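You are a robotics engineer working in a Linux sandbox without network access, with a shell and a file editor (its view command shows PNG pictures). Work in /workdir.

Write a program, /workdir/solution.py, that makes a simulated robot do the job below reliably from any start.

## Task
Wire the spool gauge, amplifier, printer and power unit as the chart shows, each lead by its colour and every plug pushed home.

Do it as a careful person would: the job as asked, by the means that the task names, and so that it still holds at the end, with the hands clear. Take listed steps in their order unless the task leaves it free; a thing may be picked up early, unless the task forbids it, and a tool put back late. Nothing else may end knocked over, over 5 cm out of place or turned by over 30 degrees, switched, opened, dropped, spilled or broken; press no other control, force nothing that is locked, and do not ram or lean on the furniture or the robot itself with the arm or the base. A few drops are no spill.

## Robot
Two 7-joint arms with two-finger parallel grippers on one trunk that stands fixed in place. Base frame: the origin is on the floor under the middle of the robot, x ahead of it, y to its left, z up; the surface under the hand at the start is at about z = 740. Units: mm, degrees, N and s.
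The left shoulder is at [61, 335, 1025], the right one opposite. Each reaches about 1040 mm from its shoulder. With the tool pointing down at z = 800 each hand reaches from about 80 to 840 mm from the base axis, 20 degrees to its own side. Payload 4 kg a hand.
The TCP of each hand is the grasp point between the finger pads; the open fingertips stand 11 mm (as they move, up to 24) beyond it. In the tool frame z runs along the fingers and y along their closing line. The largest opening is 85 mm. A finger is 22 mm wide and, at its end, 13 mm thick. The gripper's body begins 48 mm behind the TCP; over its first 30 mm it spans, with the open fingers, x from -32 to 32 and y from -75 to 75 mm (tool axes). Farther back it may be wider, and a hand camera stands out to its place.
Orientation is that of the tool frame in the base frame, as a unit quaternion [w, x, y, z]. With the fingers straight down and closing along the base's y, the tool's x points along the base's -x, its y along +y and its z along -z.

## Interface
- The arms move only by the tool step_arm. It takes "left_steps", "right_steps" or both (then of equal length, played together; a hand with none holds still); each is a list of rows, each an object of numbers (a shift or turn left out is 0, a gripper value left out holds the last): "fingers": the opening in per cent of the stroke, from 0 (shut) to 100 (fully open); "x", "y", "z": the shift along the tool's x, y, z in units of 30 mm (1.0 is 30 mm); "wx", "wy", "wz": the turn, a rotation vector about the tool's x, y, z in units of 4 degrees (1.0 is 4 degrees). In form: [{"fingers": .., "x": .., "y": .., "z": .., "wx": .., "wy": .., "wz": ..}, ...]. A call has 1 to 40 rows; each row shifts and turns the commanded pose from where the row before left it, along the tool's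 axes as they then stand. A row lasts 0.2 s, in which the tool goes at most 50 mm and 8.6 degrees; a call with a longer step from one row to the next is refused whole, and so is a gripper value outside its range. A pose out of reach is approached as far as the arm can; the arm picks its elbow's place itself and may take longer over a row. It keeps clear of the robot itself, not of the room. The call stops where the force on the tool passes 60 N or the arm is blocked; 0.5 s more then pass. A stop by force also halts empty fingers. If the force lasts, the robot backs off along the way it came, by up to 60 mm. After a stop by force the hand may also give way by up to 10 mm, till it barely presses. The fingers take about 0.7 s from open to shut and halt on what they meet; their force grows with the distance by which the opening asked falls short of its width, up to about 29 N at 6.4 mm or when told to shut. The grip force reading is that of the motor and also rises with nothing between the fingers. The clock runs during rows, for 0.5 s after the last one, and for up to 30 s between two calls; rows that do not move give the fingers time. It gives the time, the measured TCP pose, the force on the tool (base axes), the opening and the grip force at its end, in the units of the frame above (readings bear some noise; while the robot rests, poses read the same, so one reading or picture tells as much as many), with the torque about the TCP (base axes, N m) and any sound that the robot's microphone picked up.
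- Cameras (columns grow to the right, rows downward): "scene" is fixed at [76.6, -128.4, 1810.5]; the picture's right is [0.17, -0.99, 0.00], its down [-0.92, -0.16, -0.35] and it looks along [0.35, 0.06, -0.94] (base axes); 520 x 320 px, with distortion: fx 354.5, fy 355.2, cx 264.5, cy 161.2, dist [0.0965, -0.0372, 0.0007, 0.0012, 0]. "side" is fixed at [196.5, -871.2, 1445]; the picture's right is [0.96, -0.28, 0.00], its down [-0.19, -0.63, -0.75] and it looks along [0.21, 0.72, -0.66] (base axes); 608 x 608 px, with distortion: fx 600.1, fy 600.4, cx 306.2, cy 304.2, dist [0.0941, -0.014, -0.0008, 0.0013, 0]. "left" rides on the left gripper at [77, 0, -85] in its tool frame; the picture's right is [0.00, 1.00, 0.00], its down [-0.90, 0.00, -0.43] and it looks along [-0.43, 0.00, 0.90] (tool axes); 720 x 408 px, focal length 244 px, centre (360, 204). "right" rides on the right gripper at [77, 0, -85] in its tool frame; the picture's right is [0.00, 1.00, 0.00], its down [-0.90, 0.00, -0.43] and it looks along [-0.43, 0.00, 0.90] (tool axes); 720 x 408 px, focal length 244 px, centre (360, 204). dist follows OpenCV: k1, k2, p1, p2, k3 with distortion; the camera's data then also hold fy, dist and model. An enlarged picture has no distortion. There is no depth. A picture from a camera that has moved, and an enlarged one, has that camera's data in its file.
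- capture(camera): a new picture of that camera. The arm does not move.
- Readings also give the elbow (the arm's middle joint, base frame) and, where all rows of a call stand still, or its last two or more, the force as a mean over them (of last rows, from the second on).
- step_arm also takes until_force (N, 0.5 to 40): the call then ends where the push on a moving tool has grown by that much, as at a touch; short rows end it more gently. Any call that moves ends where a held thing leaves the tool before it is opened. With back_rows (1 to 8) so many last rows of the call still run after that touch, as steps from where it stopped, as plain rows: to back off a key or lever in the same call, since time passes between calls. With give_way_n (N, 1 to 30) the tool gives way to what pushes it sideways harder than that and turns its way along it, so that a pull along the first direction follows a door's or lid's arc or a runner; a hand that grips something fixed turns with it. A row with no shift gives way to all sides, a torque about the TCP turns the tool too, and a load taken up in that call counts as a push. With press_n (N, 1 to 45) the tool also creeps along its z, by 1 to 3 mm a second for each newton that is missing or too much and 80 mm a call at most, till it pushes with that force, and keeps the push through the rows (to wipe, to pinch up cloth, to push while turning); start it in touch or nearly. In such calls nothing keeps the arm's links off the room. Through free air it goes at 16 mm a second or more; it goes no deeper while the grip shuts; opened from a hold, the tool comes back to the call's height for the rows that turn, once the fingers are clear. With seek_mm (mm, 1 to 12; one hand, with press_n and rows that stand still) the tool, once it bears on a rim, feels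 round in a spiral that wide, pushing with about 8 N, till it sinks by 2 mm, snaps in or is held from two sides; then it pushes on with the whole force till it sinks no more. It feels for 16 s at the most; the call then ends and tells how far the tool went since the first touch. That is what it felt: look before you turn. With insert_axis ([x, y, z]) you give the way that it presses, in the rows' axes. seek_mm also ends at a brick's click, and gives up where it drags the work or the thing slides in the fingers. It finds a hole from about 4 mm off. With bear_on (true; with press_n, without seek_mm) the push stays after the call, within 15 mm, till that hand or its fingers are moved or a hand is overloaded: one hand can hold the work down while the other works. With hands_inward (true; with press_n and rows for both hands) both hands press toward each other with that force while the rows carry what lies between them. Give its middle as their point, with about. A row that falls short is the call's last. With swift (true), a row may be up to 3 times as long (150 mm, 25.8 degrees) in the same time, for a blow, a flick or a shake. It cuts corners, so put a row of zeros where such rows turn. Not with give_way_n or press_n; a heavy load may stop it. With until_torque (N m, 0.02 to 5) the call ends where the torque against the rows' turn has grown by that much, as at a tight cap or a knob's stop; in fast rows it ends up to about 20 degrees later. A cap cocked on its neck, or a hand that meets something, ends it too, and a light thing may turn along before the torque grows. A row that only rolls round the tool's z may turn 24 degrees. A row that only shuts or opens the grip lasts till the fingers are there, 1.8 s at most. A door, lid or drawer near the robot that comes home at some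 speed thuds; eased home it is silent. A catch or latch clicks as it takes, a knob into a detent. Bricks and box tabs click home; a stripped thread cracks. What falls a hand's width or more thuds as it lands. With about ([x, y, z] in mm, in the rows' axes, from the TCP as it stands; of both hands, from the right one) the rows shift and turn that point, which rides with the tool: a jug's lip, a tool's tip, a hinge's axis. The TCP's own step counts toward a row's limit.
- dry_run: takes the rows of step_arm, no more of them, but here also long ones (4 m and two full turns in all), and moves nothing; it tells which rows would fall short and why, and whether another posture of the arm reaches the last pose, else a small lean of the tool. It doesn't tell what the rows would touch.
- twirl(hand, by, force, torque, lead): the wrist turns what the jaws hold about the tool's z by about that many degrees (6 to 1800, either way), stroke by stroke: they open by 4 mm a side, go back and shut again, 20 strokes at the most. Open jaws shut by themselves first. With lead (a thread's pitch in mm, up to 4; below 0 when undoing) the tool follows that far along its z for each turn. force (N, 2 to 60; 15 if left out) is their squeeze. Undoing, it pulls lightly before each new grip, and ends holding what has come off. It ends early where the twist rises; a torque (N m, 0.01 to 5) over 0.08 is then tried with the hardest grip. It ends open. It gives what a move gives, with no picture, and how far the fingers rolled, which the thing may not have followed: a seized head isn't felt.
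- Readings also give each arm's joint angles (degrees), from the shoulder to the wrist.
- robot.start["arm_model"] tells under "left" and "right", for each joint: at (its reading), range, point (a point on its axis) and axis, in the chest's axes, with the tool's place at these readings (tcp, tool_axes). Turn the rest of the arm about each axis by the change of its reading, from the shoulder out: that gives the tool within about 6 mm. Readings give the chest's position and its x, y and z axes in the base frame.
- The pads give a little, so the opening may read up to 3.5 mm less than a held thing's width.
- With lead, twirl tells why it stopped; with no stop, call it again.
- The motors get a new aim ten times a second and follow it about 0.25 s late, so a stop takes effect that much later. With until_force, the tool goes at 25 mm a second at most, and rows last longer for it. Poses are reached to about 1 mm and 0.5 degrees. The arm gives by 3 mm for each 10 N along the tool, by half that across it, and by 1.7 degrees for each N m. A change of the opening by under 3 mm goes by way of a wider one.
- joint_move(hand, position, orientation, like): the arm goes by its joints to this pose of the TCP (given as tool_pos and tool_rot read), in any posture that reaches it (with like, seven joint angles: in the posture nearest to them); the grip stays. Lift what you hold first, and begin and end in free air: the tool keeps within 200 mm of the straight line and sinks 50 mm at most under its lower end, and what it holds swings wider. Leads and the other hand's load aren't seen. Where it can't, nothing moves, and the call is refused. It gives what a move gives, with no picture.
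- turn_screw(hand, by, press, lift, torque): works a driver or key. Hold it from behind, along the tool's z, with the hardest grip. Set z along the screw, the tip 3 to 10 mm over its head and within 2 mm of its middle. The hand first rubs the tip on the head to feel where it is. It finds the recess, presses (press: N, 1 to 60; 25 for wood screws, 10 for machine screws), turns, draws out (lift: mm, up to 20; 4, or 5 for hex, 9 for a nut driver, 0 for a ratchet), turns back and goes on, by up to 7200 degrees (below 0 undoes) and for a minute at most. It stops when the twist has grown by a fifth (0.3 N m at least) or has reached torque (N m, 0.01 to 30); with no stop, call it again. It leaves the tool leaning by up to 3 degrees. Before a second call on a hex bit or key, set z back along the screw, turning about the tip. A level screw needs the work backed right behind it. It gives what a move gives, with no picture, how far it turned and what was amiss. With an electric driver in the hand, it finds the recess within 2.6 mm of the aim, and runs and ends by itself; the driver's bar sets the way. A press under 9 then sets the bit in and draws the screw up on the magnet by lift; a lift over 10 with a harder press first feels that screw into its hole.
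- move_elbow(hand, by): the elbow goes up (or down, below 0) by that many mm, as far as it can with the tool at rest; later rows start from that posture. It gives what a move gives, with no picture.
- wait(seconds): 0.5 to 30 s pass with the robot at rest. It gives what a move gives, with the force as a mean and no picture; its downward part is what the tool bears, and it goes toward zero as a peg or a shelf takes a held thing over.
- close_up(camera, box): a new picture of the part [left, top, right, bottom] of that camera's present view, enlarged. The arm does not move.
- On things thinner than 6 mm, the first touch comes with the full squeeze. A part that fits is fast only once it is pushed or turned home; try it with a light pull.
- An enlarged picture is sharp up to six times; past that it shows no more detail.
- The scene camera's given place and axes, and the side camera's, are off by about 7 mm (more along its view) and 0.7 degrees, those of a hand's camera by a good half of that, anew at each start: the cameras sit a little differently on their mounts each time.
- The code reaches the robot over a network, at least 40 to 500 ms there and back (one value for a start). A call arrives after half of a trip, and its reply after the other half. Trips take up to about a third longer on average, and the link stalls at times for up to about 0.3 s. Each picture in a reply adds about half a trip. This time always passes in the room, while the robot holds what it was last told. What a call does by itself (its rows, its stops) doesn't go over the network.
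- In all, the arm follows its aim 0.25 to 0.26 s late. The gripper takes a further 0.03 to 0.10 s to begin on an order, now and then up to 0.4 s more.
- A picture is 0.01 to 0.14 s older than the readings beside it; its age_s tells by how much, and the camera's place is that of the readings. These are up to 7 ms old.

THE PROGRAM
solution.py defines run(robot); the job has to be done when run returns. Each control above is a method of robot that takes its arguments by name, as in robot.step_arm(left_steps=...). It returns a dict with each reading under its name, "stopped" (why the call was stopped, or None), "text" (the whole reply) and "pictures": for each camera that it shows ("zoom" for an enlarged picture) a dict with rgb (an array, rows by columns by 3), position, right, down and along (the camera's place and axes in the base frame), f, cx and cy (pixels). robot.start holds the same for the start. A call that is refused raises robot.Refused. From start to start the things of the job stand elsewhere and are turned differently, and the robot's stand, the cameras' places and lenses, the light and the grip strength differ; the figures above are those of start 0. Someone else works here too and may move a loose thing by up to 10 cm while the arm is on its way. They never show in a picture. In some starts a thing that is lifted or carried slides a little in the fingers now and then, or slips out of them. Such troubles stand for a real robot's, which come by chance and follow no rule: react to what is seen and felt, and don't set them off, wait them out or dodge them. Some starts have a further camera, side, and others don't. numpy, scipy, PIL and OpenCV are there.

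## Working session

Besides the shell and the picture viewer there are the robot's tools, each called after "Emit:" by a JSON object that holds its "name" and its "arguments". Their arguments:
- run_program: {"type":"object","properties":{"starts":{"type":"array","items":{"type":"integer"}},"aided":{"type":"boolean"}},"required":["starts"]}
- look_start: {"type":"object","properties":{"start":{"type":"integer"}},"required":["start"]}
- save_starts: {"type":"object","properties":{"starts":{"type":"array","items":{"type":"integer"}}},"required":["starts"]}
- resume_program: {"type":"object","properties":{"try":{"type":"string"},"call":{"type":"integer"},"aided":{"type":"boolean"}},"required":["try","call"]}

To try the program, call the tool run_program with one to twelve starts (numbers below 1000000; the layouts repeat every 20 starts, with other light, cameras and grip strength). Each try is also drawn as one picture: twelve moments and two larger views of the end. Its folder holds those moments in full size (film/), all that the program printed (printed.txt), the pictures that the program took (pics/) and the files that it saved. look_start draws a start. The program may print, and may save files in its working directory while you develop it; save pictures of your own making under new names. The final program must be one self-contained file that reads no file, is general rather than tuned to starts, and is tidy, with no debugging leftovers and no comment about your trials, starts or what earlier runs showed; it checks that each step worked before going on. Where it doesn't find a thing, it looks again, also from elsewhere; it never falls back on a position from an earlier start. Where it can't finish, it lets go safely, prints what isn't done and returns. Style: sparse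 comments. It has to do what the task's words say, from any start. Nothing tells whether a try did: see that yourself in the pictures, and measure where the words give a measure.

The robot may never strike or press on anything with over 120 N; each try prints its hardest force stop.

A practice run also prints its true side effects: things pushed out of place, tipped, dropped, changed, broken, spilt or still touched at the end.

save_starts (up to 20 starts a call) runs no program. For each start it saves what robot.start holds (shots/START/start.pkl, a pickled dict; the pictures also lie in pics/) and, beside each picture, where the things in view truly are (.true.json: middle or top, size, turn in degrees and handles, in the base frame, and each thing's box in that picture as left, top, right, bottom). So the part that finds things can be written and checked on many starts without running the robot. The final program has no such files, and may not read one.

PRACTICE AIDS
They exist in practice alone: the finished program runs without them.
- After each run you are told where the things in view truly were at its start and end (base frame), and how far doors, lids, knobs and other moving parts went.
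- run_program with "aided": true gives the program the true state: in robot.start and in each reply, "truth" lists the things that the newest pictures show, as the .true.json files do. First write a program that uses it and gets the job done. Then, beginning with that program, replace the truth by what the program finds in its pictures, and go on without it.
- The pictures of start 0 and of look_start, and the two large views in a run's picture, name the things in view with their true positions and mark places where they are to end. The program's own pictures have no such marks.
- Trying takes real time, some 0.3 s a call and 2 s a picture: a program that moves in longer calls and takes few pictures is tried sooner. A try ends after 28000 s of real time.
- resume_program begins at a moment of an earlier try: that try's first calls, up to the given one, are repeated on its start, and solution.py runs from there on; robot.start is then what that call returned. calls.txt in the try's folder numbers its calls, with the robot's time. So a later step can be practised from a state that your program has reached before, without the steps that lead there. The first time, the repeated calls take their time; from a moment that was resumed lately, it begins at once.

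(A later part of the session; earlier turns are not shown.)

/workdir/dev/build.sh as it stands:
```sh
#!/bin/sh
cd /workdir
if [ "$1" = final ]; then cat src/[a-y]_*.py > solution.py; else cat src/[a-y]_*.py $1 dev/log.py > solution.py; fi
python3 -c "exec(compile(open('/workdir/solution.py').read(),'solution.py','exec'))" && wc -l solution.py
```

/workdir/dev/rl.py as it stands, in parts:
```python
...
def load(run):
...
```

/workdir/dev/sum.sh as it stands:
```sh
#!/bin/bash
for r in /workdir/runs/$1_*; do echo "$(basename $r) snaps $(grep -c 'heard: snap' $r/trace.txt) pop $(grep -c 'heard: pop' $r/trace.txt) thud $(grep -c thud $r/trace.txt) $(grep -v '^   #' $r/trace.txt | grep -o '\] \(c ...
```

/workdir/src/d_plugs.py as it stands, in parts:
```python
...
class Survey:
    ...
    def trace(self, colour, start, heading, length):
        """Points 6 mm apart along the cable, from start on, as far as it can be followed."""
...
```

```bash
cd /workdir && dev/sum.sh 018; python3 - <<'EOF'
import glob,re,collections,numpy as np
S=collections.defaultdict(list)
for p in sorted(glob.glob('/workdir/runs/0*/trace.txt')):
    run=p.split('/')[-2]
    if int(run[:3])<9 or run[:3] in('013','014'): continue
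    key=None
    for l in open(p):
        m=re.search(r"\] look_at_socket\s+(\w+) (\w+) \((.*)\)",l)
        if m: key=(m[2],m[3]);n=0;continue
        if key and 'fit_plug ->' in l:
            s=float(re.search(r' s(-?[\d.]+)',l)[1]);S[key].append((s,run,n));n+=1
        if 'look_at_socket ->' in l: key=None
for k,v in sorted(S.items()):
    v.sort();a=np.array([x[0] for x in v])
    print(k,len(v),'p5 %.2f med %.2f'%(np.percentile(a,5),np.median(a)),v[:4])
EOF
grep -n "look_at_socket -> <white" runs/018_start217/trace.txt
```

```text
018_start217 snaps 12 pop 0 thud 0 check_hold=12 connect=17 draw_out=7 inspect_all=1 push_home=12 tow=3  446 817.3
018_start237 snaps 12 pop 0 thud 0 check_hold=12 connect=14 draw_out=7 inspect_all=1 push_home=12 tow=2  417 763.9
018_start257 snaps 12 pop 0 thud 0 check_hold=12 connect=13 draw_out=7 inspect_all=1 push_home=12 rake=1 tow=1  401 762.7
018_start277 snaps 14 pop 2 thud 0 check_hold=14 connect=19 draw_out=7 inspect_all=4 push_home=14 reseat=1 tow=4  552 1036.4
('black', 'amplifier 12 V') 148 p5 1.02 med 1.14 [(0.23, '010_start40', 0), (0.27, '010_start40', 1), (0.98, '010_start47', 0), (1.0, '010_start47', 0)]
('black', 'power unit 12 V') 142 p5 0.87 med 0.91 [(0.43, '010_start43', 0), (0.52, '010_start43', 1), (0.83, '010_start43', 0), (0.84, '010_start43', 0)]
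('blue', 'amplifier 3') 146 p5 1.14 med 1.18 [(1.08, '010_start40', 0), (1.08, '010_start40', 0), (1.1, '009_start17', 0), (1.1, '009_start17', 0)]
('blue', 'gauge D') 142 p5 1.01 med 1.06 [(0.96, '010_start54', 0), (0.97, '010_start54', 0), (0.99, '009_start17', 0), (0.99, '009_start17', 0)]
('green', 'amplifier 1') 147 p5 1.14 med 1.22 [(0.14, '010_start40', 0), (0.17, '010_start40', 1), (1.11, '010_start40', 0), (1.13, '010_start40', 0)]
('green', 'gauge C') 142 p5 1.23 med 1.25 [(1.2, '010_start43', 0), (1.22, '009_start9', 0), (1.22, '010_start40', 0), (1.22, '010_start40', 0)]
('red', 'amplifier 2') 146 p5 1.17 med 1.23 [(0.93, '010_start40', 0), (1.0, '010_start40', 0), (1.08, '009_start17', 0), (1.08, '009_start17', 0)]
('red', 'gauge A') 142 p5 1.24 med 1.26 [(1.22, '009_start9', 0), (1.22, '009_start9', 0), (1.22, '010_start46', 0), (1.23, '009_start17', 0)]
('white', 'amplifier DATA') 147 p5 0.80 med 0.86 [(0.14, '018_start277', 1), (0.17, '018_start277', 0), (0.22, '018_start277', 0), (0.23, '018_start277', 1)]
('white', 'printer DATA') 143 p5 0.81 med 0.85 [(0.14, '010_start40', 1), (0.19, '010_start40', 0), (0.79, '011_start63', 0), (0.8, '009_start8', 0)]
('yellow', 'amplifier 4') 147 p5 1.21 med 1.26 [(1.15, '009_start17', 0), (1.15, '009_start17', 0), (1.19, '010_start40', 0), (1.2, '010_start40', 0)]
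('yellow', 'gauge B') 142 p5 1.24 med 1.27 [(1.15, '009_start17', 0), (1.15, '009_start17', 0), (1.22, '015_start107', 0), (1.22, '015_start107', 0)]
350:...   look_at_socket -> <white [ 575.  -276.7  780.4] h1 p-1.5 s0.92>
1005:...   look_at_socket -> <white [ 575.1 -434.1  780.4] h-0 p-1.5 s0.86>
1236:..   look_at_socket -> <white [ 575.1 -434.1  780.5] h-0 p-1.0 s0.82>
1246:..   look_at_socket -> <white [ 574.9 -276.6  780.4] h1 p-0.8 s0.88>
```

```bash
cd /workdir && grep -v "^   #" runs/018_start277/trace.txt | grep -v "loose_plugs\|fit_plug\|watch\|lower ->\|finger_lift\|may_back\|carry ->" | cut -c1-170 | sed -n '18,260p' | grep -n "connect\|draw_out\|tow\|rake\|inspect\|reseat\|set_aside\|fetch\|shift_lead\|look_at_socket -> None" | head -120; grep -n "pop" runs/018_start277/trace.txt | cut -c1-330
```

```text
6:.   draw_out -> True
7:. [54 110s] draw_out  <white [ 470.3 -479.6  746.1] h-95 p0.0 s1.05>
14:.   draw_out -> True
15:. [68 138s] draw_out  <red [475.5 194.9 747.6] h90 p0.0 s1.05>
22:.   draw_out -> True
23:. [81 161s] draw_out  <white [ 451.2 -637.8  746.1] h-90 p0.0 s1.05> <red [479.  320.6 747.6] h70 p0.0 s1.04>
36:.   draw_out -> True
37:. [106 208s] connect  <black [ 540.7 -290.5  746.7] h80 p0.0 s0.96> (amplifier 12 V)
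38:.. [106 208s] shift_lead  <black [ 540.7 -290.5  746.7] h80 p0.0 s0.96> None
39:... [106 208s] tow  black array(22, 3) 400
40:...   tow -> True
41:.   connect -> False
42:. [115 224s] connect  <black [ 541.9 -288.8  746.7] h80 p0.0 s0.95> (amplifier 12 V)
43:.. [115 224s] shift_lead  <black [ 541.9 -288.8  746.7] h80 p0.0 s0.95> None
44:... [115 224s] tow  black array(22, 3) 400
45:...   tow -> True
46:.   connect -> False
47:. [127 246s] connect  <black [ 488.  -242.6  746.7] h25 p0.0 s1.02> (amplifier 12 V)
50:.. [130 251s] shift_lead  <black [ 487.1 -241.2  745.9] h31 p-2.8 s0.82> None
51:... [130 251s] tow  black array(74, 3)
52:...   tow -> True
53:.   connect -> False
54:. [142 272s] connect  <black [ 481.2 -269.9  746.7] h70 p0.0 s0.95> (amplifier 12 V)
59:.   connect -> False
60:. [152 291s] connect  <red [ 464.6 -227.1  747.6] h-100 p0.0 s1.05> (amplifier 2)
73:.   connect -> True
74:. [170 324s] connect  <white [ 434.5 -277.5  746.1] h85 p0.0 s1.05> (amplifier DATA)
87:.   connect -> True
88:. [188 358s] draw_out  <green [365.2  59.4 747.6] h95 p0.0 s1.05>
95:.   draw_out -> True
96:. [202 384s] connect  <green [ 383.3 -228.9  747.6] h-85 p0.0 s1.04> (amplifier 1)
109:.   connect -> True
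110:. [220 417s] draw_out  <blue [308.2  55.8 747.6] h95 p0.0 s1.03>
117:.   draw_out -> True
118:. [233 444s] connect  <blue [ 334.6 -228.8  747.6] h-90 p0.0 s1.04> (amplifier 3)
131:.   connect -> True
132:. [252 484s] draw_out  <yellow [285.4 153.3 747.6] h100 p0.0 s1.05>
139:.   draw_out -> True
140:. [266 512s] connect  <yellow [ 303.3 -223.   747.6] h-85 p0.0 s1.03> (amplifier 4)
153:.   connect -> True
154:. [285 555s] connect  <black [ 481.7 -732.6  746.7] h-75 p0.0 s1.05> (power unit 12 V)
167:.   connect -> True
168:. [303 587s] connect  <black [ 478.2 -265.6  746.7] h70 p0.0 s0.97> (amplifier 12 V)
169:.. [303 587s] shift_lead  <black [ 478.2 -265.6  746.7] h70 p0.0 s0.97> None
170:... [303 587s] tow  black array(45, 3)
171:...   tow -> True
172:.   connect -> False
173:. [311 605s] inspect_all 
179:..   look_at_socket -> None
186:.   inspect_all -> False
187:. [330 636s] connect  <white [ 538.2 -304.7  746.1] h35 p0.0 s1.05> (amplifier DATA)
200:.   connect -> True
201:. [348 675s] connect  <black [ 516.9 -284.7  746.7] h35 p0.0 s0.87> (amplifier 12 V)
214:.   connect -> True
215:. [363 703s] inspect_all 
223:..   look_at_socket -> None
230:.   inspect_all -> False
231:. [384 737s] connect  <white [ 570.5 -254.6  746.1] h15 p0.0 s0.85> (amplifier DATA)
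889:   # 309 step_arm 602.2 r [390.9, -455.6, 770.1] F[-0.3, 0.0, -0.7] w3.4 q[-66, 70, -80, 122, -102, -71, 6] ['heard: pop']
1033:   # 361 step_arm 701.6 r [569.3, -324.3, 880.9] F[-0.1, 0.1, 0.2] w23.0 q[-37, 57, -76, 92, -118, -73, -48] ['heard: pop']
```

View /workdir/runs/018_start277/film.png

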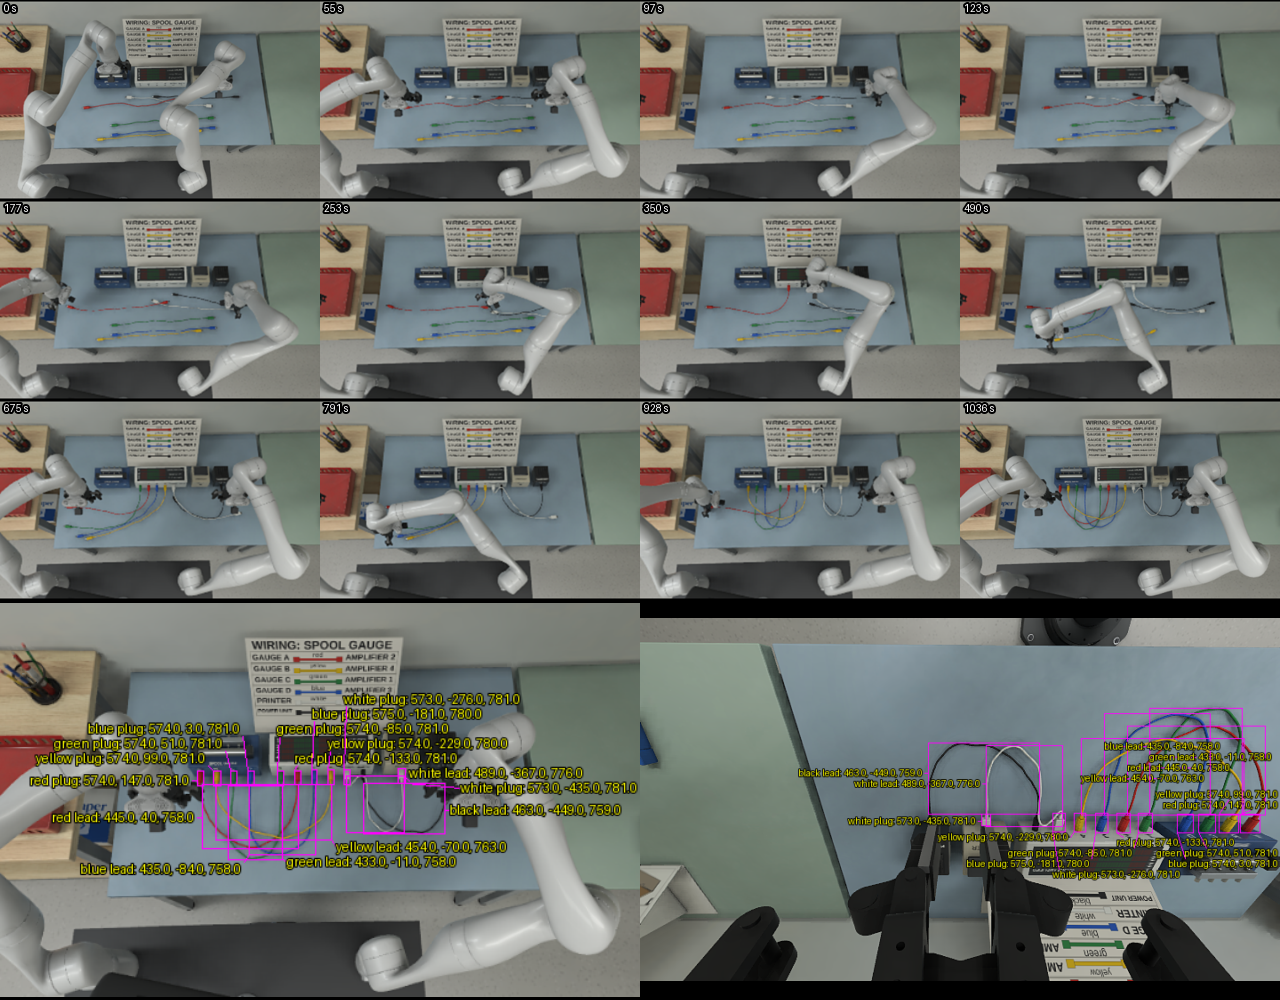

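```bash
cd /workdir && dev/build.sh final && md5sum solution.py old/final_v1.py && echo '{"12":[690,-55],"13":[640,-105],"14":[640,-205],"15":[590,-105],"16":[590,-205],"17":[590,-205],"18":[640,-55],"19":[690,-5]}' > dev/faces.json
```

```text
1601 solution.py
289d5751954ade56d1abacdb1f5f096a  solution.py
289d5751954ade56d1abacdb1f5f096a  old/final_v1.py
```

Emit:
{"name": "run_program", "arguments": {"starts": [300,303,305,312,313,314,315,316,317,318,319,337], "aided": false}}

```text
start 300: the program ran to its end; ended at 774 s after 413 calls; force stops 0; side effects: none; picture: runs/019_start300/film.png
truly, at the start (base frame, mm): red lead middle [497.0, 36.0, 743.0]; red plug middle [491.0, 310.0, 747.0], turned 2.0 degrees; red plug middle [470.0, -236.0, 747.0], turned 165.0 degrees; yellow lead middle [326.0, -37.0, 743.0]; yellow plug middle [339.0, 237.0, 747.0], turned -2.0 degrees; yellow plug middle [318.0, -312.0, 747.0], turned 178.0 degrees; green lead middle [416.0, 35.0, 743.0]; green plug middle [417.0, 309.0, 747.0], turned -1.0 degrees; green plug middle [405.0, -240.0, 747.0], turned 176.0 degrees; blue lead middle [295.0, -218.0, 743.0]; blue plug middle [280.0, 56.0, 747.0], turned 2.0 degrees; blue plug middle [304.0, -493.0, 747.0], turned -178.0 degrees; white lead middle [493.0, -313.0, 743.0]; white plug middle [534.0, -84.0, 746.0], turned -9.0 degrees; white plug middle [450.0, -542.0, 746.0], turned 170.0 degrees; black lead middle [407.0, -114.0, 744.0]
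truly, at the end (base frame, mm): red lead middle [446.0, 106.0, 755.0]; red plug middle [574.0, 247.0, 780.0], turned -89.0 degrees; red plug middle [574.0, -33.0, 780.0], turned -90.0 degrees; yellow lead middle [454.0, 32.0, 761.0]; yellow plug middle [574.0, 199.0, 780.0], turned -90.0 degrees; yellow plug middle [574.0, -129.0, 781.0], turned -89.0 degrees; green lead middle [434.0, 95.0, 757.0]; green plug middle [574.0, 151.0, 781.0], turned -89.0 degrees; green plug middle [574.0, 15.0, 780.0], turned -90.0 degrees; blue lead middle [435.0, 3.0, 759.0]; blue plug middle [574.0, 103.0, 780.0], turned -89.0 degrees; blue plug middle [574.0, -81.0, 781.0], turned -91.0 degrees; white lead middle [462.0, -259.0, 758.0]; white plug middle [573.0, -176.0, 780.0], turned -91.0 degrees; white plug middle [573.0, -335.0, 781.0], turned -89.0 degrees; black lead middle [465.0, -330.0, 763.0]

start 303: the program ran to its end; ended at 894 s after 463 calls; force stops 0; side effects: none; picture: runs/019_start303/film.png
truly, at the start (base frame, mm): red lead middle [587.0, -135.0, 743.0]; red plug middle [608.0, 139.0, 747.0], turned -5.0 degrees; red plug middle [563.0, -408.0, 747.0], turned 175.0 degrees; yellow lead middle [374.0, -13.0, 743.0]; yellow plug middle [360.0, 261.0, 747.0], turned 3.0 degrees; yellow plug middle [376.0, -288.0, 747.0], turned 178.0 degrees; green lead middle [528.0, 29.0, 743.0]; green plug middle [468.0, 296.0, 747.0], turned 12.0 degrees; green plug middle [585.0, -240.0, 748.0], turned -165.0 degrees; blue lead middle [430.0, -213.0, 744.0]; blue plug middle [491.0, 50.0, 747.0], turned -2.0 degrees; blue plug middle [350.0, -474.0, 747.0], turned 165.0 degrees; white lead middle [442.0, -223.0, 743.0]; white plug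 middle [430.0, 7.0, 746.0], turned -12.0 degrees; white plug middle [439.0, -455.0, 746.0], turned 174.0 degrees; black lead middle [541.0, -292.0, 744.0]
truly, at the end (base frame, mm): red lead middle [495.0, 57.0, 757.0]; red plug middle [624.0, 197.0, 781.0], turned -89.0 degrees; red plug middle [624.0, -83.0, 781.0], turned -91.0 degrees; yellow lead middle [504.0, -18.0, 761.0]; yellow plug middle [624.0, 149.0, 781.0], turned -89.0 degrees; yellow plug middle [624.0, -179.0, 781.0], turned -91.0 degrees; green lead middle [491.0, 37.0, 758.0]; green plug middle [624.0, 101.0, 781.0], turned -91.0 degrees; green plug middle [624.0, -35.0, 781.0], turned -85.0 degrees; blue lead middle [485.0, -46.0, 759.0]; blue plug middle [624.0, 53.0, 781.0], turned -89.0 degrees; blue plug middle [624.0, -131.0, 780.0], turned -90.0 degrees; white lead middle [505.0, -294.0, 761.0]; white plug middle [623.0, -226.0, 780.0], turned -92.0 degrees; white plug middle [623.0, -384.0, 780.0], turned -91.0 degrees; black lead middle [513.0, -394.0, 760.0]

start 305: the program ran to its end; ended at 830 s after 433 calls; force stops 0; side effects: none; picture: runs/019_start305/film.png
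truly, at the start (base frame, mm): red lead middle [544.0, 88.0, 744.0]; red plug middle [586.0, 359.0, 747.0], turned -9.0 degrees; red plug middle [493.0, -181.0, 748.0], turned 174.0 degrees; yellow lead middle [298.0, 10.0, 743.0]; yellow plug middle [291.0, 283.0, 747.0], turned 2.0 degrees; yellow plug middle [322.0, -261.0, 747.0], turned -171.0 degrees; green lead middle [513.0, 92.0, 743.0]; green plug middle [459.0, 361.0, 747.0], turned 11.0 degrees; green plug middle [562.0, -178.0, 747.0], turned -169.0 degrees; blue lead middle [313.0, -223.0, 743.0]; blue plug middle [291.0, 46.0, 747.0], turned 17.0 degrees; blue plug middle [314.0, -496.0, 747.0], turned -178.0 degrees; white lead middle [380.0, -255.0, 743.0]; white plug middle [370.0, -22.0, 746.0], turned 2.0 degrees; white plug middle [389.0, -489.0, 746.0], turned -178.0 degrees; black lead middle [504.0, -128.0, 743.0]
truly, at the end (base frame, mm): red lead middle [445.0, 114.0, 758.0]; red plug middle [574.0, 248.0, 780.0], turned -91.0 degrees; red plug middle [574.0, -33.0, 781.0], turned -91.0 degrees; yellow lead middle [454.0, 30.0, 762.0]; yellow plug middle [574.0, 199.0, 780.0], turned -90.0 degrees; yellow plug middle [574.0, -129.0, 781.0], turned -89.0 degrees; green lead middle [436.0, 106.0, 759.0]; green plug middle [574.0, 151.0, 781.0], turned -86.0 degrees; green plug middle [574.0, 15.0, 780.0], turned -90.0 degrees; blue lead middle [435.0, 6.0, 758.0]; blue plug middle [574.0, 103.0, 780.0], turned -90.0 degrees; blue plug middle [574.0, -81.0, 780.0], turned -90.0 degrees; white lead middle [455.0, -260.0, 760.0]; white plug middle [573.0, -177.0, 781.0], turned -90.0 degrees; white plug middle [574.0, -335.0, 780.0], turned -90.0 degrees; black lead middle [463.0, -344.0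, 760.0]

start 312: the program ran to its end; ended at 765 s after 386 calls; force stops 0; side effects: none; picture: runs/019_start312/film.png
truly, at the start (base frame, mm): red lead middle [645.0, 113.0, 743.0]; red plug middle [651.0, 387.0, 747.0], turned -2.0 degrees; red plug middle [633.0, -162.0, 747.0], turned 178.0 degrees; yellow lead middle [481.0, -25.0, 743.0]; yellow plug middle [461.0, 249.0, 747.0], turned 5.0 degrees; yellow plug middle [506.0, -298.0, 747.0], turned -175.0 degrees; green lead middle [558.0, 81.0, 743.0]; green plug middle [603.0, 352.0, 747.0], turned -10.0 degrees; green plug middle [508.0, -189.0, 747.0], turned 170.0 degrees; blue lead middle [394.0, -196.0, 743.0]; blue plug middle [384.0, 79.0, 747.0], turned 2.0 degrees; blue plug middle [399.0, -470.0, 747.0], turned -178.0 degrees; white lead middle [473.0, -191.0, 743.0]; white plug middle [466.0, 43.0, 746.0], turned 2.0 degrees; white plug middle [480.0, -424.0, 746.0], turned -178.0 degrees; black lead middle [612.0, -302.0, 743.0]
truly, at the end (base frame, mm): red lead middle [545.0, 151.0, 758.0]; red plug middle [674.0, 297.0, 781.0], turned -89.0 degrees; red plug middle [674.0, 17.0, 781.0], turned -91.0 degrees; yellow lead middle [554.0, 81.0, 762.0]; yellow plug middle [674.0, 249.0, 781.0], turned -91.0 degrees; yellow plug middle [674.0, -79.0, 781.0], turned -89.0 degrees; green lead middle [534.0, 128.0, 757.0]; green plug middle [674.0, 201.0, 781.0], turned -85.0 degrees; green plug middle [674.0, 65.0, 781.0], turned -91.0 degrees; blue lead middle [535.0, 54.0, 760.0]; blue plug middle [674.0, 153.0, 781.0], turned -89.0 degrees; blue plug middle [674.0, -31.0, 781.0], turned -91.0 degrees; white lead middle [554.0, -210.0, 761.0]; white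 plug middle [673.0, -127.0, 781.0], turned -90.0 degrees; white plug middle [673.0, -285.0, 781.0], turned -90.0 degrees; black lead middle [563.0, -294.0, 760.0]

start 313: the program ran to its end; ended at 822 s after 365 calls; force stops 0; side effects: none; picture: runs/019_start313/film.png
truly, at the start (base frame, mm): red lead middle [584.0, 76.0, 743.0]; red plug middle [583.0, 350.0, 747.0], turned 0.0 degrees; red plug middle [579.0, -199.0, 747.0], turned 180.0 degrees; yellow lead middle [350.0, -52.0, 743.0]; yellow plug middle [326.0, 221.0, 747.0], turned 5.0 degrees; yellow plug middle [379.0, -325.0, 747.0], turned -175.0 degrees; green lead middle [497.0, -104.0, 744.0]; green plug middle [455.0, 165.0, 747.0], turned 9.0 degrees; green plug middle [532.0, -375.0, 747.0], turned -173.0 degrees; blue lead middle [335.0, -217.0, 743.0]; blue plug middle [324.0, 57.0, 747.0], turned 2.0 degrees; blue plug middle [341.0, -492.0, 747.0], turned -178.0 degrees; white lead middle [438.0, -198.0, 743.0]; white plug middle [427.0, 35.0, 746.0], turned 3.0 degrees; white plug middle [448.0, -431.0, 746.0], turned -177.0 degrees; black lead middle [494.0, -233.0, 744.0]
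truly, at the end (base frame, mm): red lead middle [496.0, 102.0, 757.0]; red plug middle [624.0, 247.0, 781.0], turned -89.0 degrees; red plug middle [624.0, -33.0, 781.0], turned -91.0 degrees; yellow lead middle [504.0, 32.0, 763.0]; yellow plug middle [624.0, 199.0, 780.0], turned -90.0 degrees; yellow plug middle [624.0, -129.0, 781.0], turned -90.0 degrees; green lead middle [483.0, 93.0, 758.0]; green plug middle [624.0, 151.0, 781.0], turned -89.0 degrees; green plug middle [624.0, 15.0, 781.0], turned -91.0 degrees; blue lead middle [485.0, 12.0, 758.0]; blue plug middle [624.0, 103.0, 781.0], turned -89.0 degrees; blue plug middle [624.0, -81.0, 781.0], turned -91.0 degrees; white lead middle [504.0, -260.0, 760.0]; white plug middle [623.0, -176.0, 780.0], turned -90.0 degrees; white plug middle [623.0, -335.0, 781.0], turned -90.0 degrees; black lead middle [512.0, -344.0, 760.0]

start 314: the program ran to its end; ended at 749 s after 395 calls; force stops 0; side effects: none; picture: runs/019_start314/film.png
truly, at the start (base frame, mm): red lead middle [551.0, -22.0, 744.0]; red plug middle [518.0, 250.0, 747.0], turned 5.0 degrees; red plug middle [622.0, -283.0, 748.0], turned -149.0 degrees; yellow lead middle [425.0, -94.0, 743.0]; yellow plug middle [494.0, 172.0, 747.0], turned -14.0 degrees; yellow plug middle [362.0, -361.0, 748.0], turned 170.0 degrees; green lead middle [426.0, -208.0, 743.0]; green plug middle [486.0, 60.0, 747.0], turned -13.0 degrees; green plug middle [352.0, -473.0, 747.0], turned 165.0 degrees; blue lead middle [381.0, -400.0, 744.0]; blue plug middle [335.0, -130.0, 747.0], turned 9.0 degrees; blue plug middle [423.0, -672.0, 747.0], turned -170.0 degrees; white lead middle [544.0, -391.0, 743.0]; white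 plug middle [536.0, -159.0, 746.0], turned 5.0 degrees; white plug middle [542.0, -625.0, 746.0], turned 180.0 degrees; black lead middle [528.0, -365.0, 744.0]
truly, at the end (base frame, mm): red lead middle [496.0, 1.0, 755.0]; red plug middle [624.0, 147.0, 780.0], turned -90.0 degrees; red plug middle [624.0, -133.0, 780.0], turned -90.0 degrees; yellow lead middle [504.0, -67.0, 762.0]; yellow plug middle [624.0, 99.0, 780.0], turned -90.0 degrees; yellow plug middle [624.0, -229.0, 780.0], turned -90.0 degrees; green lead middle [483.0, -9.0, 756.0]; green plug middle [624.0, 51.0, 780.0], turned -90.0 degrees; green plug middle [624.0, -85.0, 779.0], turned -90.0 degrees; blue lead middle [523.0, -36.0, 760.0]; blue plug middle [624.0, 3.0, 781.0], turned -91.0 degrees; blue plug middle [624.0, -181.0, 780.0], turned -90.0 degrees; white lead middle [506.0, -365.0, 759.0]; white plug middle [623.0, -277.0, 780.0], turned -90.0 degrees; white plug middle [623.0, -435.0, 781.0], turned -90.0 degrees; black lead middle [512.0, -442.0, 762.0]

start 315: the program ran to its end; ended at 700 s after 383 calls; force stops 0; side effects: none; picture: runs/019_start315/film.png
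truly, at the start (base frame, mm): red lead middle [496.0, 31.0, 743.0]; red plug middle [509.0, 305.0, 747.0], turned -3.0 degrees; red plug middle [478.0, -243.0, 747.0], turned 177.0 degrees; yellow lead middle [301.0, -54.0, 743.0]; yellow plug middle [297.0, 221.0, 747.0], turned 1.0 degrees; yellow plug middle [310.0, -328.0, 747.0], turned -179.0 degrees; green lead middle [434.0, 96.0, 743.0]; green plug middle [444.0, 370.0, 747.0], turned -3.0 degrees; green plug middle [419.0, -178.0, 747.0], turned 177.0 degrees; blue lead middle [346.0, -162.0, 743.0]; blue plug middle [376.0, 109.0, 747.0], turned 3.0 degrees; blue plug middle [312.0, -433.0, 747.0], turned 175.0 degrees; white lead middle [336.0, -272.0, 744.0]; white plug middle [312.0, -43.0, 749.0], turned 18.0 degrees; white plug middle [320.0, -504.0, 746.0], turned 172.0 degrees; black lead middle [499.0, -161.0, 743.0]
truly, at the end (base frame, mm): red lead middle [445.0, 103.0, 757.0]; red plug middle [574.0, 247.0, 781.0], turned -88.0 degrees; red plug middle [574.0, -33.0, 781.0], turned -91.0 degrees; yellow lead middle [454.0, 31.0, 764.0]; yellow plug middle [574.0, 199.0, 781.0], turned -90.0 degrees; yellow plug middle [574.0, -129.0, 781.0], turned -89.0 degrees; green lead middle [433.0, 91.0, 758.0]; green plug middle [574.0, 151.0, 781.0], turned -89.0 degrees; green plug middle [574.0, 15.0, 780.0], turned -90.0 degrees; blue lead middle [436.0, 5.0, 758.0]; blue plug middle [574.0, 103.0, 781.0], turned -89.0 degrees; blue plug middle [574.0, -81.0, 781.0], turned -89.0 degrees; white lead middle [454.0, -260.0, 761.0]; white plug middle [573.0, -177.0, 781.0], turned -90.0 degrees; white plug middle [573.0, -335.0, 781.0], turned -90.0 degrees; black lead middle [462.0, -344.0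, 760.0]

start 316: the program ran to its end; ended at 790 s after 401 calls; force stops 0; side effects: none; picture: runs/019_start316/film.png
truly, at the start (base frame, mm): red lead middle [560.0, -24.0, 743.0]; red plug middle [580.0, 249.0, 747.0], turned -5.0 degrees; red plug middle [534.0, -298.0, 747.0], turned 175.0 degrees; yellow lead middle [310.0, -135.0, 743.0]; yellow plug middle [312.0, 140.0, 747.0], turned 0.0 degrees; yellow plug middle [312.0, -409.0, 747.0], turned 180.0 degrees; green lead middle [393.0, -197.0, 743.0]; green plug middle [365.0, 76.0, 747.0], turned 4.0 degrees; green plug middle [415.0, -471.0, 747.0], turned -175.0 degrees; blue lead middle [347.0, -263.0, 744.0]; blue plug middle [411.0, 3.0, 748.0], turned -24.0 degrees; blue plug middle [309.0, -535.0, 747.0], turned 172.0 degrees; white lead middle [437.0, -408.0, 743.0]; white plug middle [419.0, -176.0, 746.0], turned 4.0 degrees; white plug middle [454.0, -641.0, 746.0], turned -176.0 degrees; black lead middle [561.0, -300.0, 743.0]
truly, at the end (base frame, mm): red lead middle [447.0, -6.0, 758.0]; red plug middle [574.0, 147.0, 781.0], turned -89.0 degrees; red plug middle [574.0, -133.0, 781.0], turned -91.0 degrees; yellow lead middle [454.0, -69.0, 765.0]; yellow plug middle [574.0, 99.0, 780.0], turned -91.0 degrees; yellow plug middle [574.0, -229.0, 781.0], turned -89.0 degrees; green lead middle [434.0, -5.0, 759.0]; green plug middle [574.0, 51.0, 781.0], turned -89.0 degrees; green plug middle [574.0, -85.0, 780.0], turned -91.0 degrees; blue lead middle [436.0, -83.0, 759.0]; blue plug middle [574.0, 3.0, 781.0], turned -89.0 degrees; blue plug middle [574.0, -181.0, 781.0], turned -91.0 degrees; white lead middle [454.0, -361.0, 762.0]; white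 plug middle [573.0, -277.0, 781.0], turned -90.0 degrees; white plug middle [573.0, -435.0, 781.0], turned -90.0 degrees; black lead middle [463.0, -444.0, 760.0]

start 317: the program ran to its end; ended at 757 s after 410 calls; force stops 0; side effects: none; picture: runs/019_start317/film.png
truly, at the start (base frame, mm): red lead middle [489.0, -46.0, 744.0]; red plug middle [472.0, 226.0, 747.0], turned 6.0 degrees; red plug middle [522.0, -315.0, 747.0], turned -168.0 degrees; yellow lead middle [305.0, -137.0, 743.0]; yellow plug middle [287.0, 137.0, 747.0], turned 4.0 degrees; yellow plug middle [325.0, -411.0, 747.0], turned -178.0 degrees; green lead middle [384.0, -212.0, 743.0]; green plug middle [365.0, 61.0, 747.0], turned 3.0 degrees; green plug middle [398.0, -487.0, 747.0], turned -177.0 degrees; blue lead middle [328.0, -217.0, 743.0]; blue plug middle [310.0, 57.0, 747.0], turned 3.0 degrees; blue plug middle [340.0, -491.0, 747.0], turned -180.0 degrees; white lead middle [499.0, -249.0, 743.0]; white plug middle [529.0, -19.0, 746.0], turned -4.0 degrees; white plug middle [470.0, -479.0, 746.0], turned 173.0 degrees; black lead middle [526.0, -410.0, 743.0]
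truly, at the end (base frame, mm): red lead middle [446.0, -1.0, 757.0]; red plug middle [574.0, 147.0, 780.0], turned -90.0 degrees; red plug middle [574.0, -133.0, 781.0], turned -91.0 degrees; yellow lead middle [454.0, -69.0, 765.0]; yellow plug middle [574.0, 99.0, 781.0], turned -91.0 degrees; yellow plug middle [574.0, -229.0, 781.0], turned -89.0 degrees; green lead middle [433.0, -12.0, 758.0]; green plug middle [574.0, 51.0, 781.0], turned -89.0 degrees; green plug middle [574.0, -85.0, 781.0], turned -90.0 degrees; blue lead middle [435.0, -93.0, 758.0]; blue plug middle [574.0, 3.0, 781.0], turned -89.0 degrees; blue plug middle [574.0, -181.0, 781.0], turned -91.0 degrees; white lead middle [454.0, -361.0, 761.0]; white plug middle [573.0, -277.0, 781.0], turned -90.0 degrees; white plug middle [573.0, -435.0, 781.0], turned -90.0 degrees; black lead middle [462.0, -448.0, 761.0]

start 318: the program ran to its end; ended at 729 s after 398 calls; force stops 0; side effects: none; picture: runs/019_start318/film.png
truly, at the start (base frame, mm): red lead middle [586.0, 69.0, 743.0]; red plug middle [605.0, 343.0, 747.0], turned -5.0 degrees; red plug middle [576.0, -204.0, 747.0], turned -176.0 degrees; yellow lead middle [361.0, 12.0, 743.0]; yellow plug middle [345.0, 286.0, 747.0], turned 4.0 degrees; yellow plug middle [381.0, -262.0, 747.0], turned -176.0 degrees; green lead middle [469.0, -50.0, 743.0]; green plug middle [483.0, 224.0, 747.0], turned -10.0 degrees; green plug middle [461.0, -325.0, 747.0], turned 178.0 degrees; blue lead middle [344.0, -206.0, 743.0]; blue plug middle [331.0, 68.0, 747.0], turned 2.0 degrees; blue plug middle [353.0, -481.0, 747.0], turned -178.0 degrees; white lead middle [526.0, -118.0, 743.0]; white plug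 middle [503.0, 113.0, 746.0], turned 5.0 degrees; white plug middle [583.0, -341.0, 746.0], turned -166.0 degrees; black lead middle [517.0, -154.0, 743.0]
truly, at the end (base frame, mm): red lead middle [496.0, 151.0, 756.0]; red plug middle [624.0, 297.0, 780.0], turned -89.0 degrees; red plug middle [624.0, 17.0, 781.0], turned -91.0 degrees; yellow lead middle [504.0, 82.0, 763.0]; yellow plug middle [624.0, 249.0, 780.0], turned -90.0 degrees; yellow plug middle [624.0, -79.0, 781.0], turned -89.0 degrees; green lead middle [484.0, 145.0, 757.0]; green plug middle [624.0, 201.0, 780.0], turned -90.0 degrees; green plug middle [624.0, 65.0, 780.0], turned -90.0 degrees; blue lead middle [485.0, 61.0, 757.0]; blue plug middle [624.0, 153.0, 780.0], turned -90.0 degrees; blue plug middle [624.0, -31.0, 780.0], turned -90.0 degrees; white lead middle [507.0, -218.0, 760.0]; white plug middle [623.0, -127.0, 781.0], turned -90.0 degrees; white plug middle [623.0, -285.0, 781.0], turned -90.0 degrees; black lead middle [511.0, -293.0, 762.0]

start 319: the program ran to its end; ended at 703 s after 376 calls; force stops 0; side effects: none; picture: runs/019_start319/film.png
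truly, at the start (base frame, mm): red lead middle [586.0, 100.0, 744.0]; red plug middle [614.0, 368.0, 747.0], turned 3.0 degrees; red plug middle [574.0, -170.0, 747.0], turned 180.0 degrees; yellow lead middle [439.0, 109.0, 743.0]; yellow plug middle [457.0, 383.0, 747.0], turned -3.0 degrees; yellow plug middle [425.0, -166.0, 747.0], turned 177.0 degrees; green lead middle [576.0, 217.0, 743.0]; green plug middle [532.0, 486.0, 747.0], turned 11.0 degrees; green plug middle [632.0, -49.0, 747.0], turned -172.0 degrees; blue lead middle [515.0, 13.0, 744.0]; blue plug middle [527.0, 285.0, 747.0], turned -5.0 degrees; blue plug middle [557.0, -252.0, 747.0], turned -156.0 degrees; white lead middle [521.0, -74.0, 743.0]; white plug middle [464.0, 152.0, 746.0], turned 14.0 degrees; white plug middle [583.0, -300.0, 746.0], turned -167.0 degrees; black lead middle [499.0, -132.0, 744.0]
truly, at the end (base frame, mm): red lead middle [547.0, 193.0, 759.0]; red plug middle [674.0, 347.0, 781.0], turned -89.0 degrees; red plug middle [674.0, 67.0, 781.0], turned -91.0 degrees; yellow lead middle [554.0, 135.0, 765.0]; yellow plug middle [674.0, 299.0, 781.0], turned -91.0 degrees; yellow plug middle [674.0, -29.0, 781.0], turned -90.0 degrees; green lead middle [550.0, 175.0, 761.0]; green plug middle [674.0, 251.0, 781.0], turned -85.0 degrees; green plug middle [674.0, 115.0, 781.0], turned -91.0 degrees; blue lead middle [535.0, 103.0, 759.0]; blue plug middle [674.0, 203.0, 781.0], turned -89.0 degrees; blue plug middle [674.0, 19.0, 781.0], turned -89.0 degrees; white lead middle [556.0, -167.0, 761.0]; white plug middle [673.0, -77.0, 781.0], turned -90.0 degrees; white plug middle [673.0, -235.0, 781.0], turned -90.0 degrees; black lead middle [561.0, -242.0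, 763.0]

start 337: the program ran to its end; ended at 916 s after 459 calls; force stops 0; side effects: none; picture: runs/019_start337/film.png
truly, at the start (base frame, mm): red lead middle [489.0, -46.0, 744.0]; red plug middle [472.0, 226.0, 747.0], turned 6.0 degrees; red plug middle [522.0, -315.0, 747.0], turned -168.0 degrees; yellow lead middle [305.0, -137.0, 743.0]; yellow plug middle [287.0, 137.0, 747.0], turned 4.0 degrees; yellow plug middle [325.0, -411.0, 747.0], turned -178.0 degrees; green lead middle [384.0, -212.0, 743.0]; green plug middle [365.0, 61.0, 747.0], turned 3.0 degrees; green plug middle [398.0, -487.0, 747.0], turned -177.0 degrees; blue lead middle [328.0, -217.0, 743.0]; blue plug middle [310.0, 57.0, 747.0], turned 3.0 degrees; blue plug middle [340.0, -491.0, 747.0], turned -180.0 degrees; white lead middle [499.0, -249.0, 743.0]; white plug middle [529.0, -19.0, 746.0], turned -4.0 degrees; white plug middle [470.0, -479.0, 746.0], turned 173.0 degrees; black lead middle [526.0, -410.0, 743.0]
truly, at the end (base frame, mm): red lead middle [446.0, 1.0, 756.0]; red plug middle [574.0, 147.0, 781.0], turned -89.0 degrees; red plug middle [574.0, -133.0, 780.0], turned -90.0 degrees; yellow lead middle [454.0, -69.0, 762.0]; yellow plug middle [574.0, 99.0, 779.0], turned -88.0 degrees; yellow plug middle [575.0, -229.0, 780.0], turned -90.0 degrees; green lead middle [433.0, -13.0, 757.0]; green plug middle [574.0, 51.0, 780.0], turned -90.0 degrees; green plug middle [574.0, -85.0, 780.0], turned -90.0 degrees; blue lead middle [436.0, -81.0, 757.0]; blue plug middle [574.0, 3.0, 781.0], turned -89.0 degrees; blue plug middle [574.0, -181.0, 780.0], turned -90.0 degrees; white lead middle [455.0, -362.0, 759.0]; white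 plug middle [573.0, -276.0, 780.0], turned -90.0 degrees; white plug middle [574.0, -435.0, 780.0], turned -90.0 degrees; black lead middle [464.0, -432.0, 763.0]
```

```bash
cd /workdir && python3 dev/blacks.py 019; cat runs/019_*/printed.txt | wc -c; md5sum solution.py runs/019_start337/solution.py; python3 - <<'EOF'
import glob,json,re,numpy as np
code={'step_arm':'.','close_up':'c','dry_run':'d','joint_move':'J','capture':'C'}
for d in sorted(glob.glob('/workdir/runs/019_*')):
    s=''.join(code.get(l.split()[3],'?') for l in open(d+'/calls.txt') if l[0].isdigit())
    files=sorted(glob.glob(d+'/pics/*_zoom.json'),key=lambda p:int(p.split('/')[-1].split('_')[0]))
    z=np.array([json.load(open(f))['position'][2] for f in files])
    looks=int((np.abs(z-954)<6).sum());held=int(((z>860)&(z<915)).sum())
    print(d[-3:],'socket looks',looks,'looks at a held plug',held,'tows/rakes',len(re.findall(r'ccd+\.{5,}',s)),'tail',s[-60:])
EOF
```

```text
0
289d5751954ade56d1abacdb1f5f096a  solution.py
289d5751954ade56d1abacdb1f5f096a  runs/019_start337/solution.py
300 socket looks 30 looks at a held plug 12 tows/rakes 0 tail d.c....c......c.ccd.c....c......c..c.c.c.c.c..c.c.c.c.c.c.c.
303 socket looks 43 looks at a held plug 12 tows/rakes 2 tail c.c.c.c..c.c.c.c........c.c.c.c.c..c.c.c.c..c.c.c.c.c.c.c.c.
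305 socket looks 30 looks at a held plug 12 tows/rakes 2 tail d.c....c......c.ccd.c....c......c..c.c.c.c.c.c..c.c.c.c.c.c.
312 socket looks 30 looks at a held plug 12 tows/rakes 1 tail d.c....c......c.ccd.c....c......c..c.c.c.c.c.c..c.c.c.c.c.c.
313 socket looks 30 looks at a held plug 12 tows/rakes 0 tail .c....c......c.ccd.c.....c......c..c.c.c.c..c.c.c.c.c.c.c.c.
314 socket looks 29 looks at a held plug 13 tows/rakes 1 tail d.c....c......c.ccd.c....c......c..c.c.c.c..c.c.c.c.c.c.c.c.
315 socket looks 29 looks at a held plug 11 tows/rakes 0 tail d.c....c......c.ccd.c....c......c..c.c.c.c.c.c..c.c.c.c.c.c.
316 socket looks 30 looks at a held plug 11 tows/rakes 3 tail d.c....c......c.ccd.c....c......c..c.c.c..c.c.c.c.c.c.c.c.c.
317 socket looks 30 looks at a held plug 12 tows/rakes 1 tail d.c....c......c.ccd.c....c......c..c.c.c..c.c.c.c.c.c.c.c.c.
318 socket looks 30 looks at a held plug 12 tows/rakes 2 tail d.c....c......c.ccd.c....c......c..c.c.c.c.c.c..c.c.c.c.c.c.
319 socket looks 30 looks at a held plug 12 tows/rakes 1 tail d.c....c......c.ccd.c....c......c..c.c.c.c.c.c.c..c.c.c.c.c.
337 socket looks 30 looks at a held plug 13 tows/rakes 1 tail d.c....c......c.ccd.c....c......c..c.c.c..c.c.c.c.c.c.c.c.c.
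```

View /workdir/v/blacks.png

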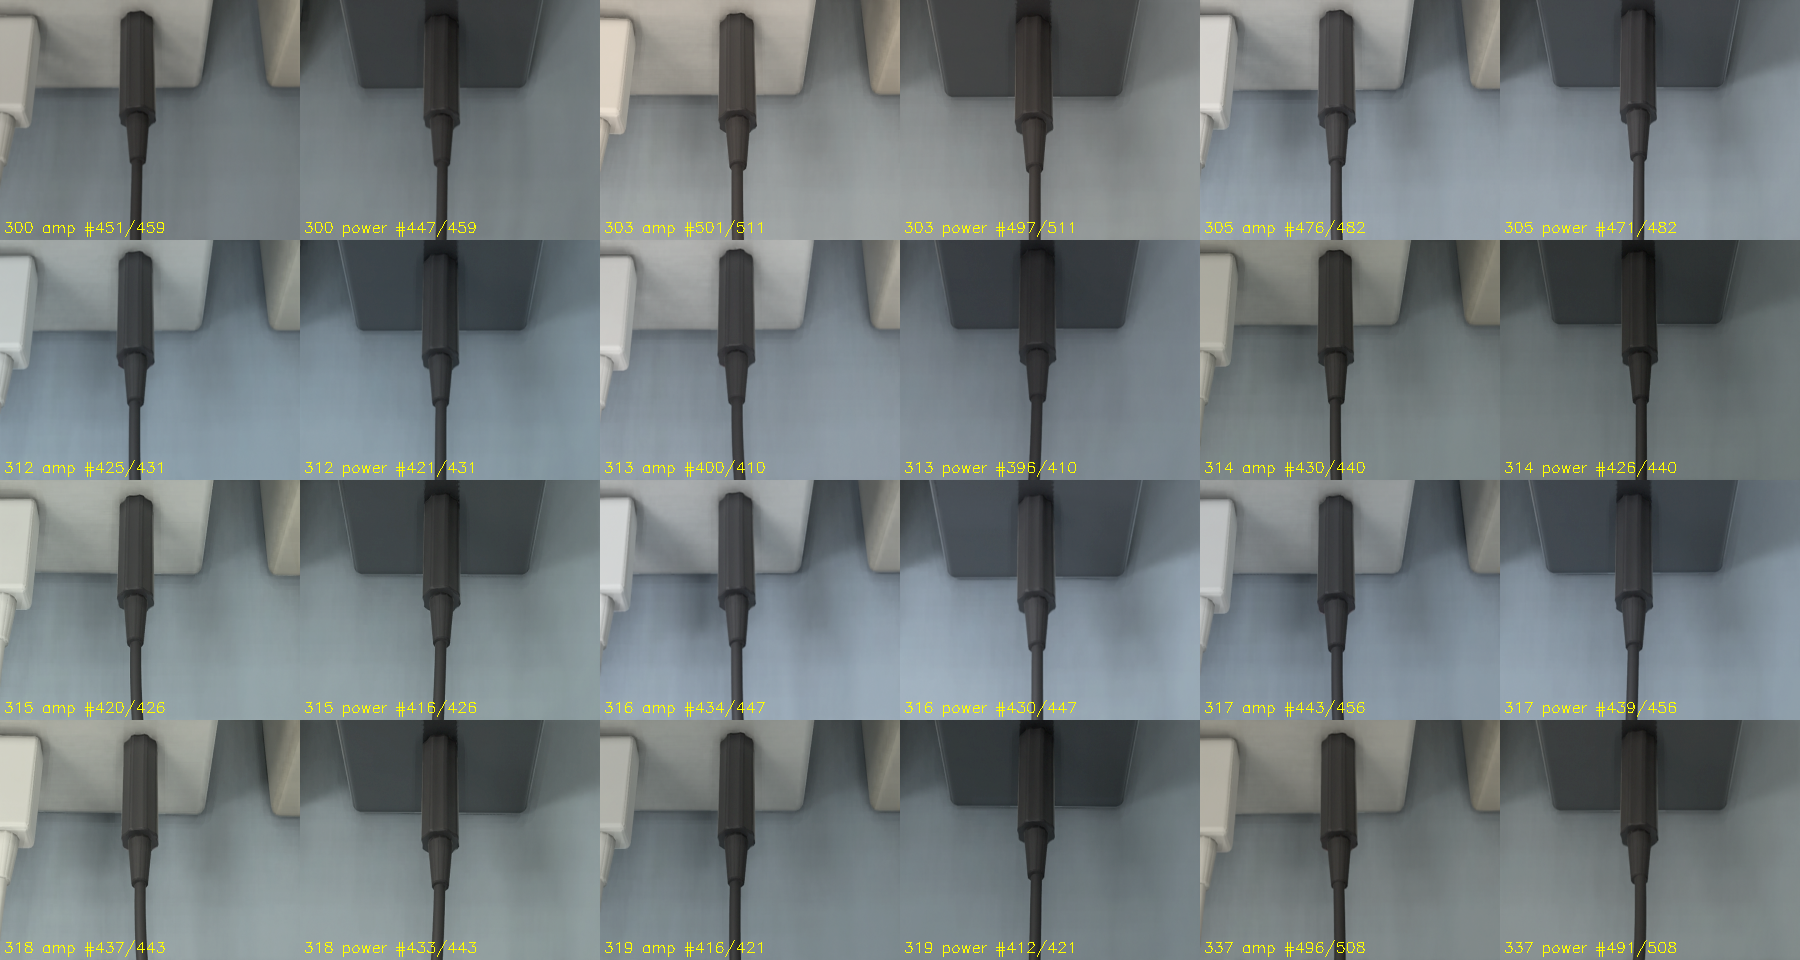

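```bash
cd /workdir && python3 - <<'EOF'
import glob,re
code={'step_arm':'.','close_up':'c','dry_run':'d','joint_move':'J','capture':'C'}
for d in sorted(glob.glob('/workdir/runs/01[679]_*')):
    s=''.join(code.get(l.split()[3],'?') for l in open(d+'/calls.txt') if l[0].isdigit())
    rounds=re.split(r'J?cc(?=d|\.)',s)
    single=[len(re.findall(r'(?<=c)\.{1,2}c',r)) for r in rounds]
    inspected=sum(n for n in single if n>2)
    if inspected!=12: print(d[-3:],'socket looks in inspections',inspected, s[-110:])
EOF
python3 -c "import ast;ast.parse(open('/workdir/solution.py').read())" && grep -c "truth\|pickle\|open(" solution.py; md5sum solution.py
```

```text
200 socket looks in inspections 24 ...ccd.......ccd.c....c......c.ccd.c....c......c..c.c.c.c.c.c..c.c........c.c.c.c.c..c.c.c.c.c.c..c.c.c.c.c.c.
214 socket looks in inspections 24 ....c......c.ccd.c....c......c.ccd.c....c......c..c.c.c.c..c.c.c.c........c.c.c.c.c..c.c.c.c..c.c.c.c.c.c.c.c.
217 socket looks in inspections 35 .c..c.c.c..c.c.c.c.c.c.c.c.c.c.ccd.........c.c.c..c.c.c.c.c.c.c.c.ccd.c....c......c..c.c.c..c.c.c.c.c.c.c.c.c.
220 socket looks in inspections 24 d.c.....c......c.ccd.c....c......c..c.c.c.c.c..c.c......c......c.c.c........c.c.c.c..c.c.c.c.c..c.c.c.c.c.c.c.
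303 socket looks in inspections 24 ....c......c.ccd.c....c......c.ccd.c....c......c..c.c.c.c..c.c.c.c........c.c.c.c.c..c.c.c.c..c.c.c.c.c.c.c.c.
0
289d5751954ade56d1abacdb1f5f096a  solution.py
```

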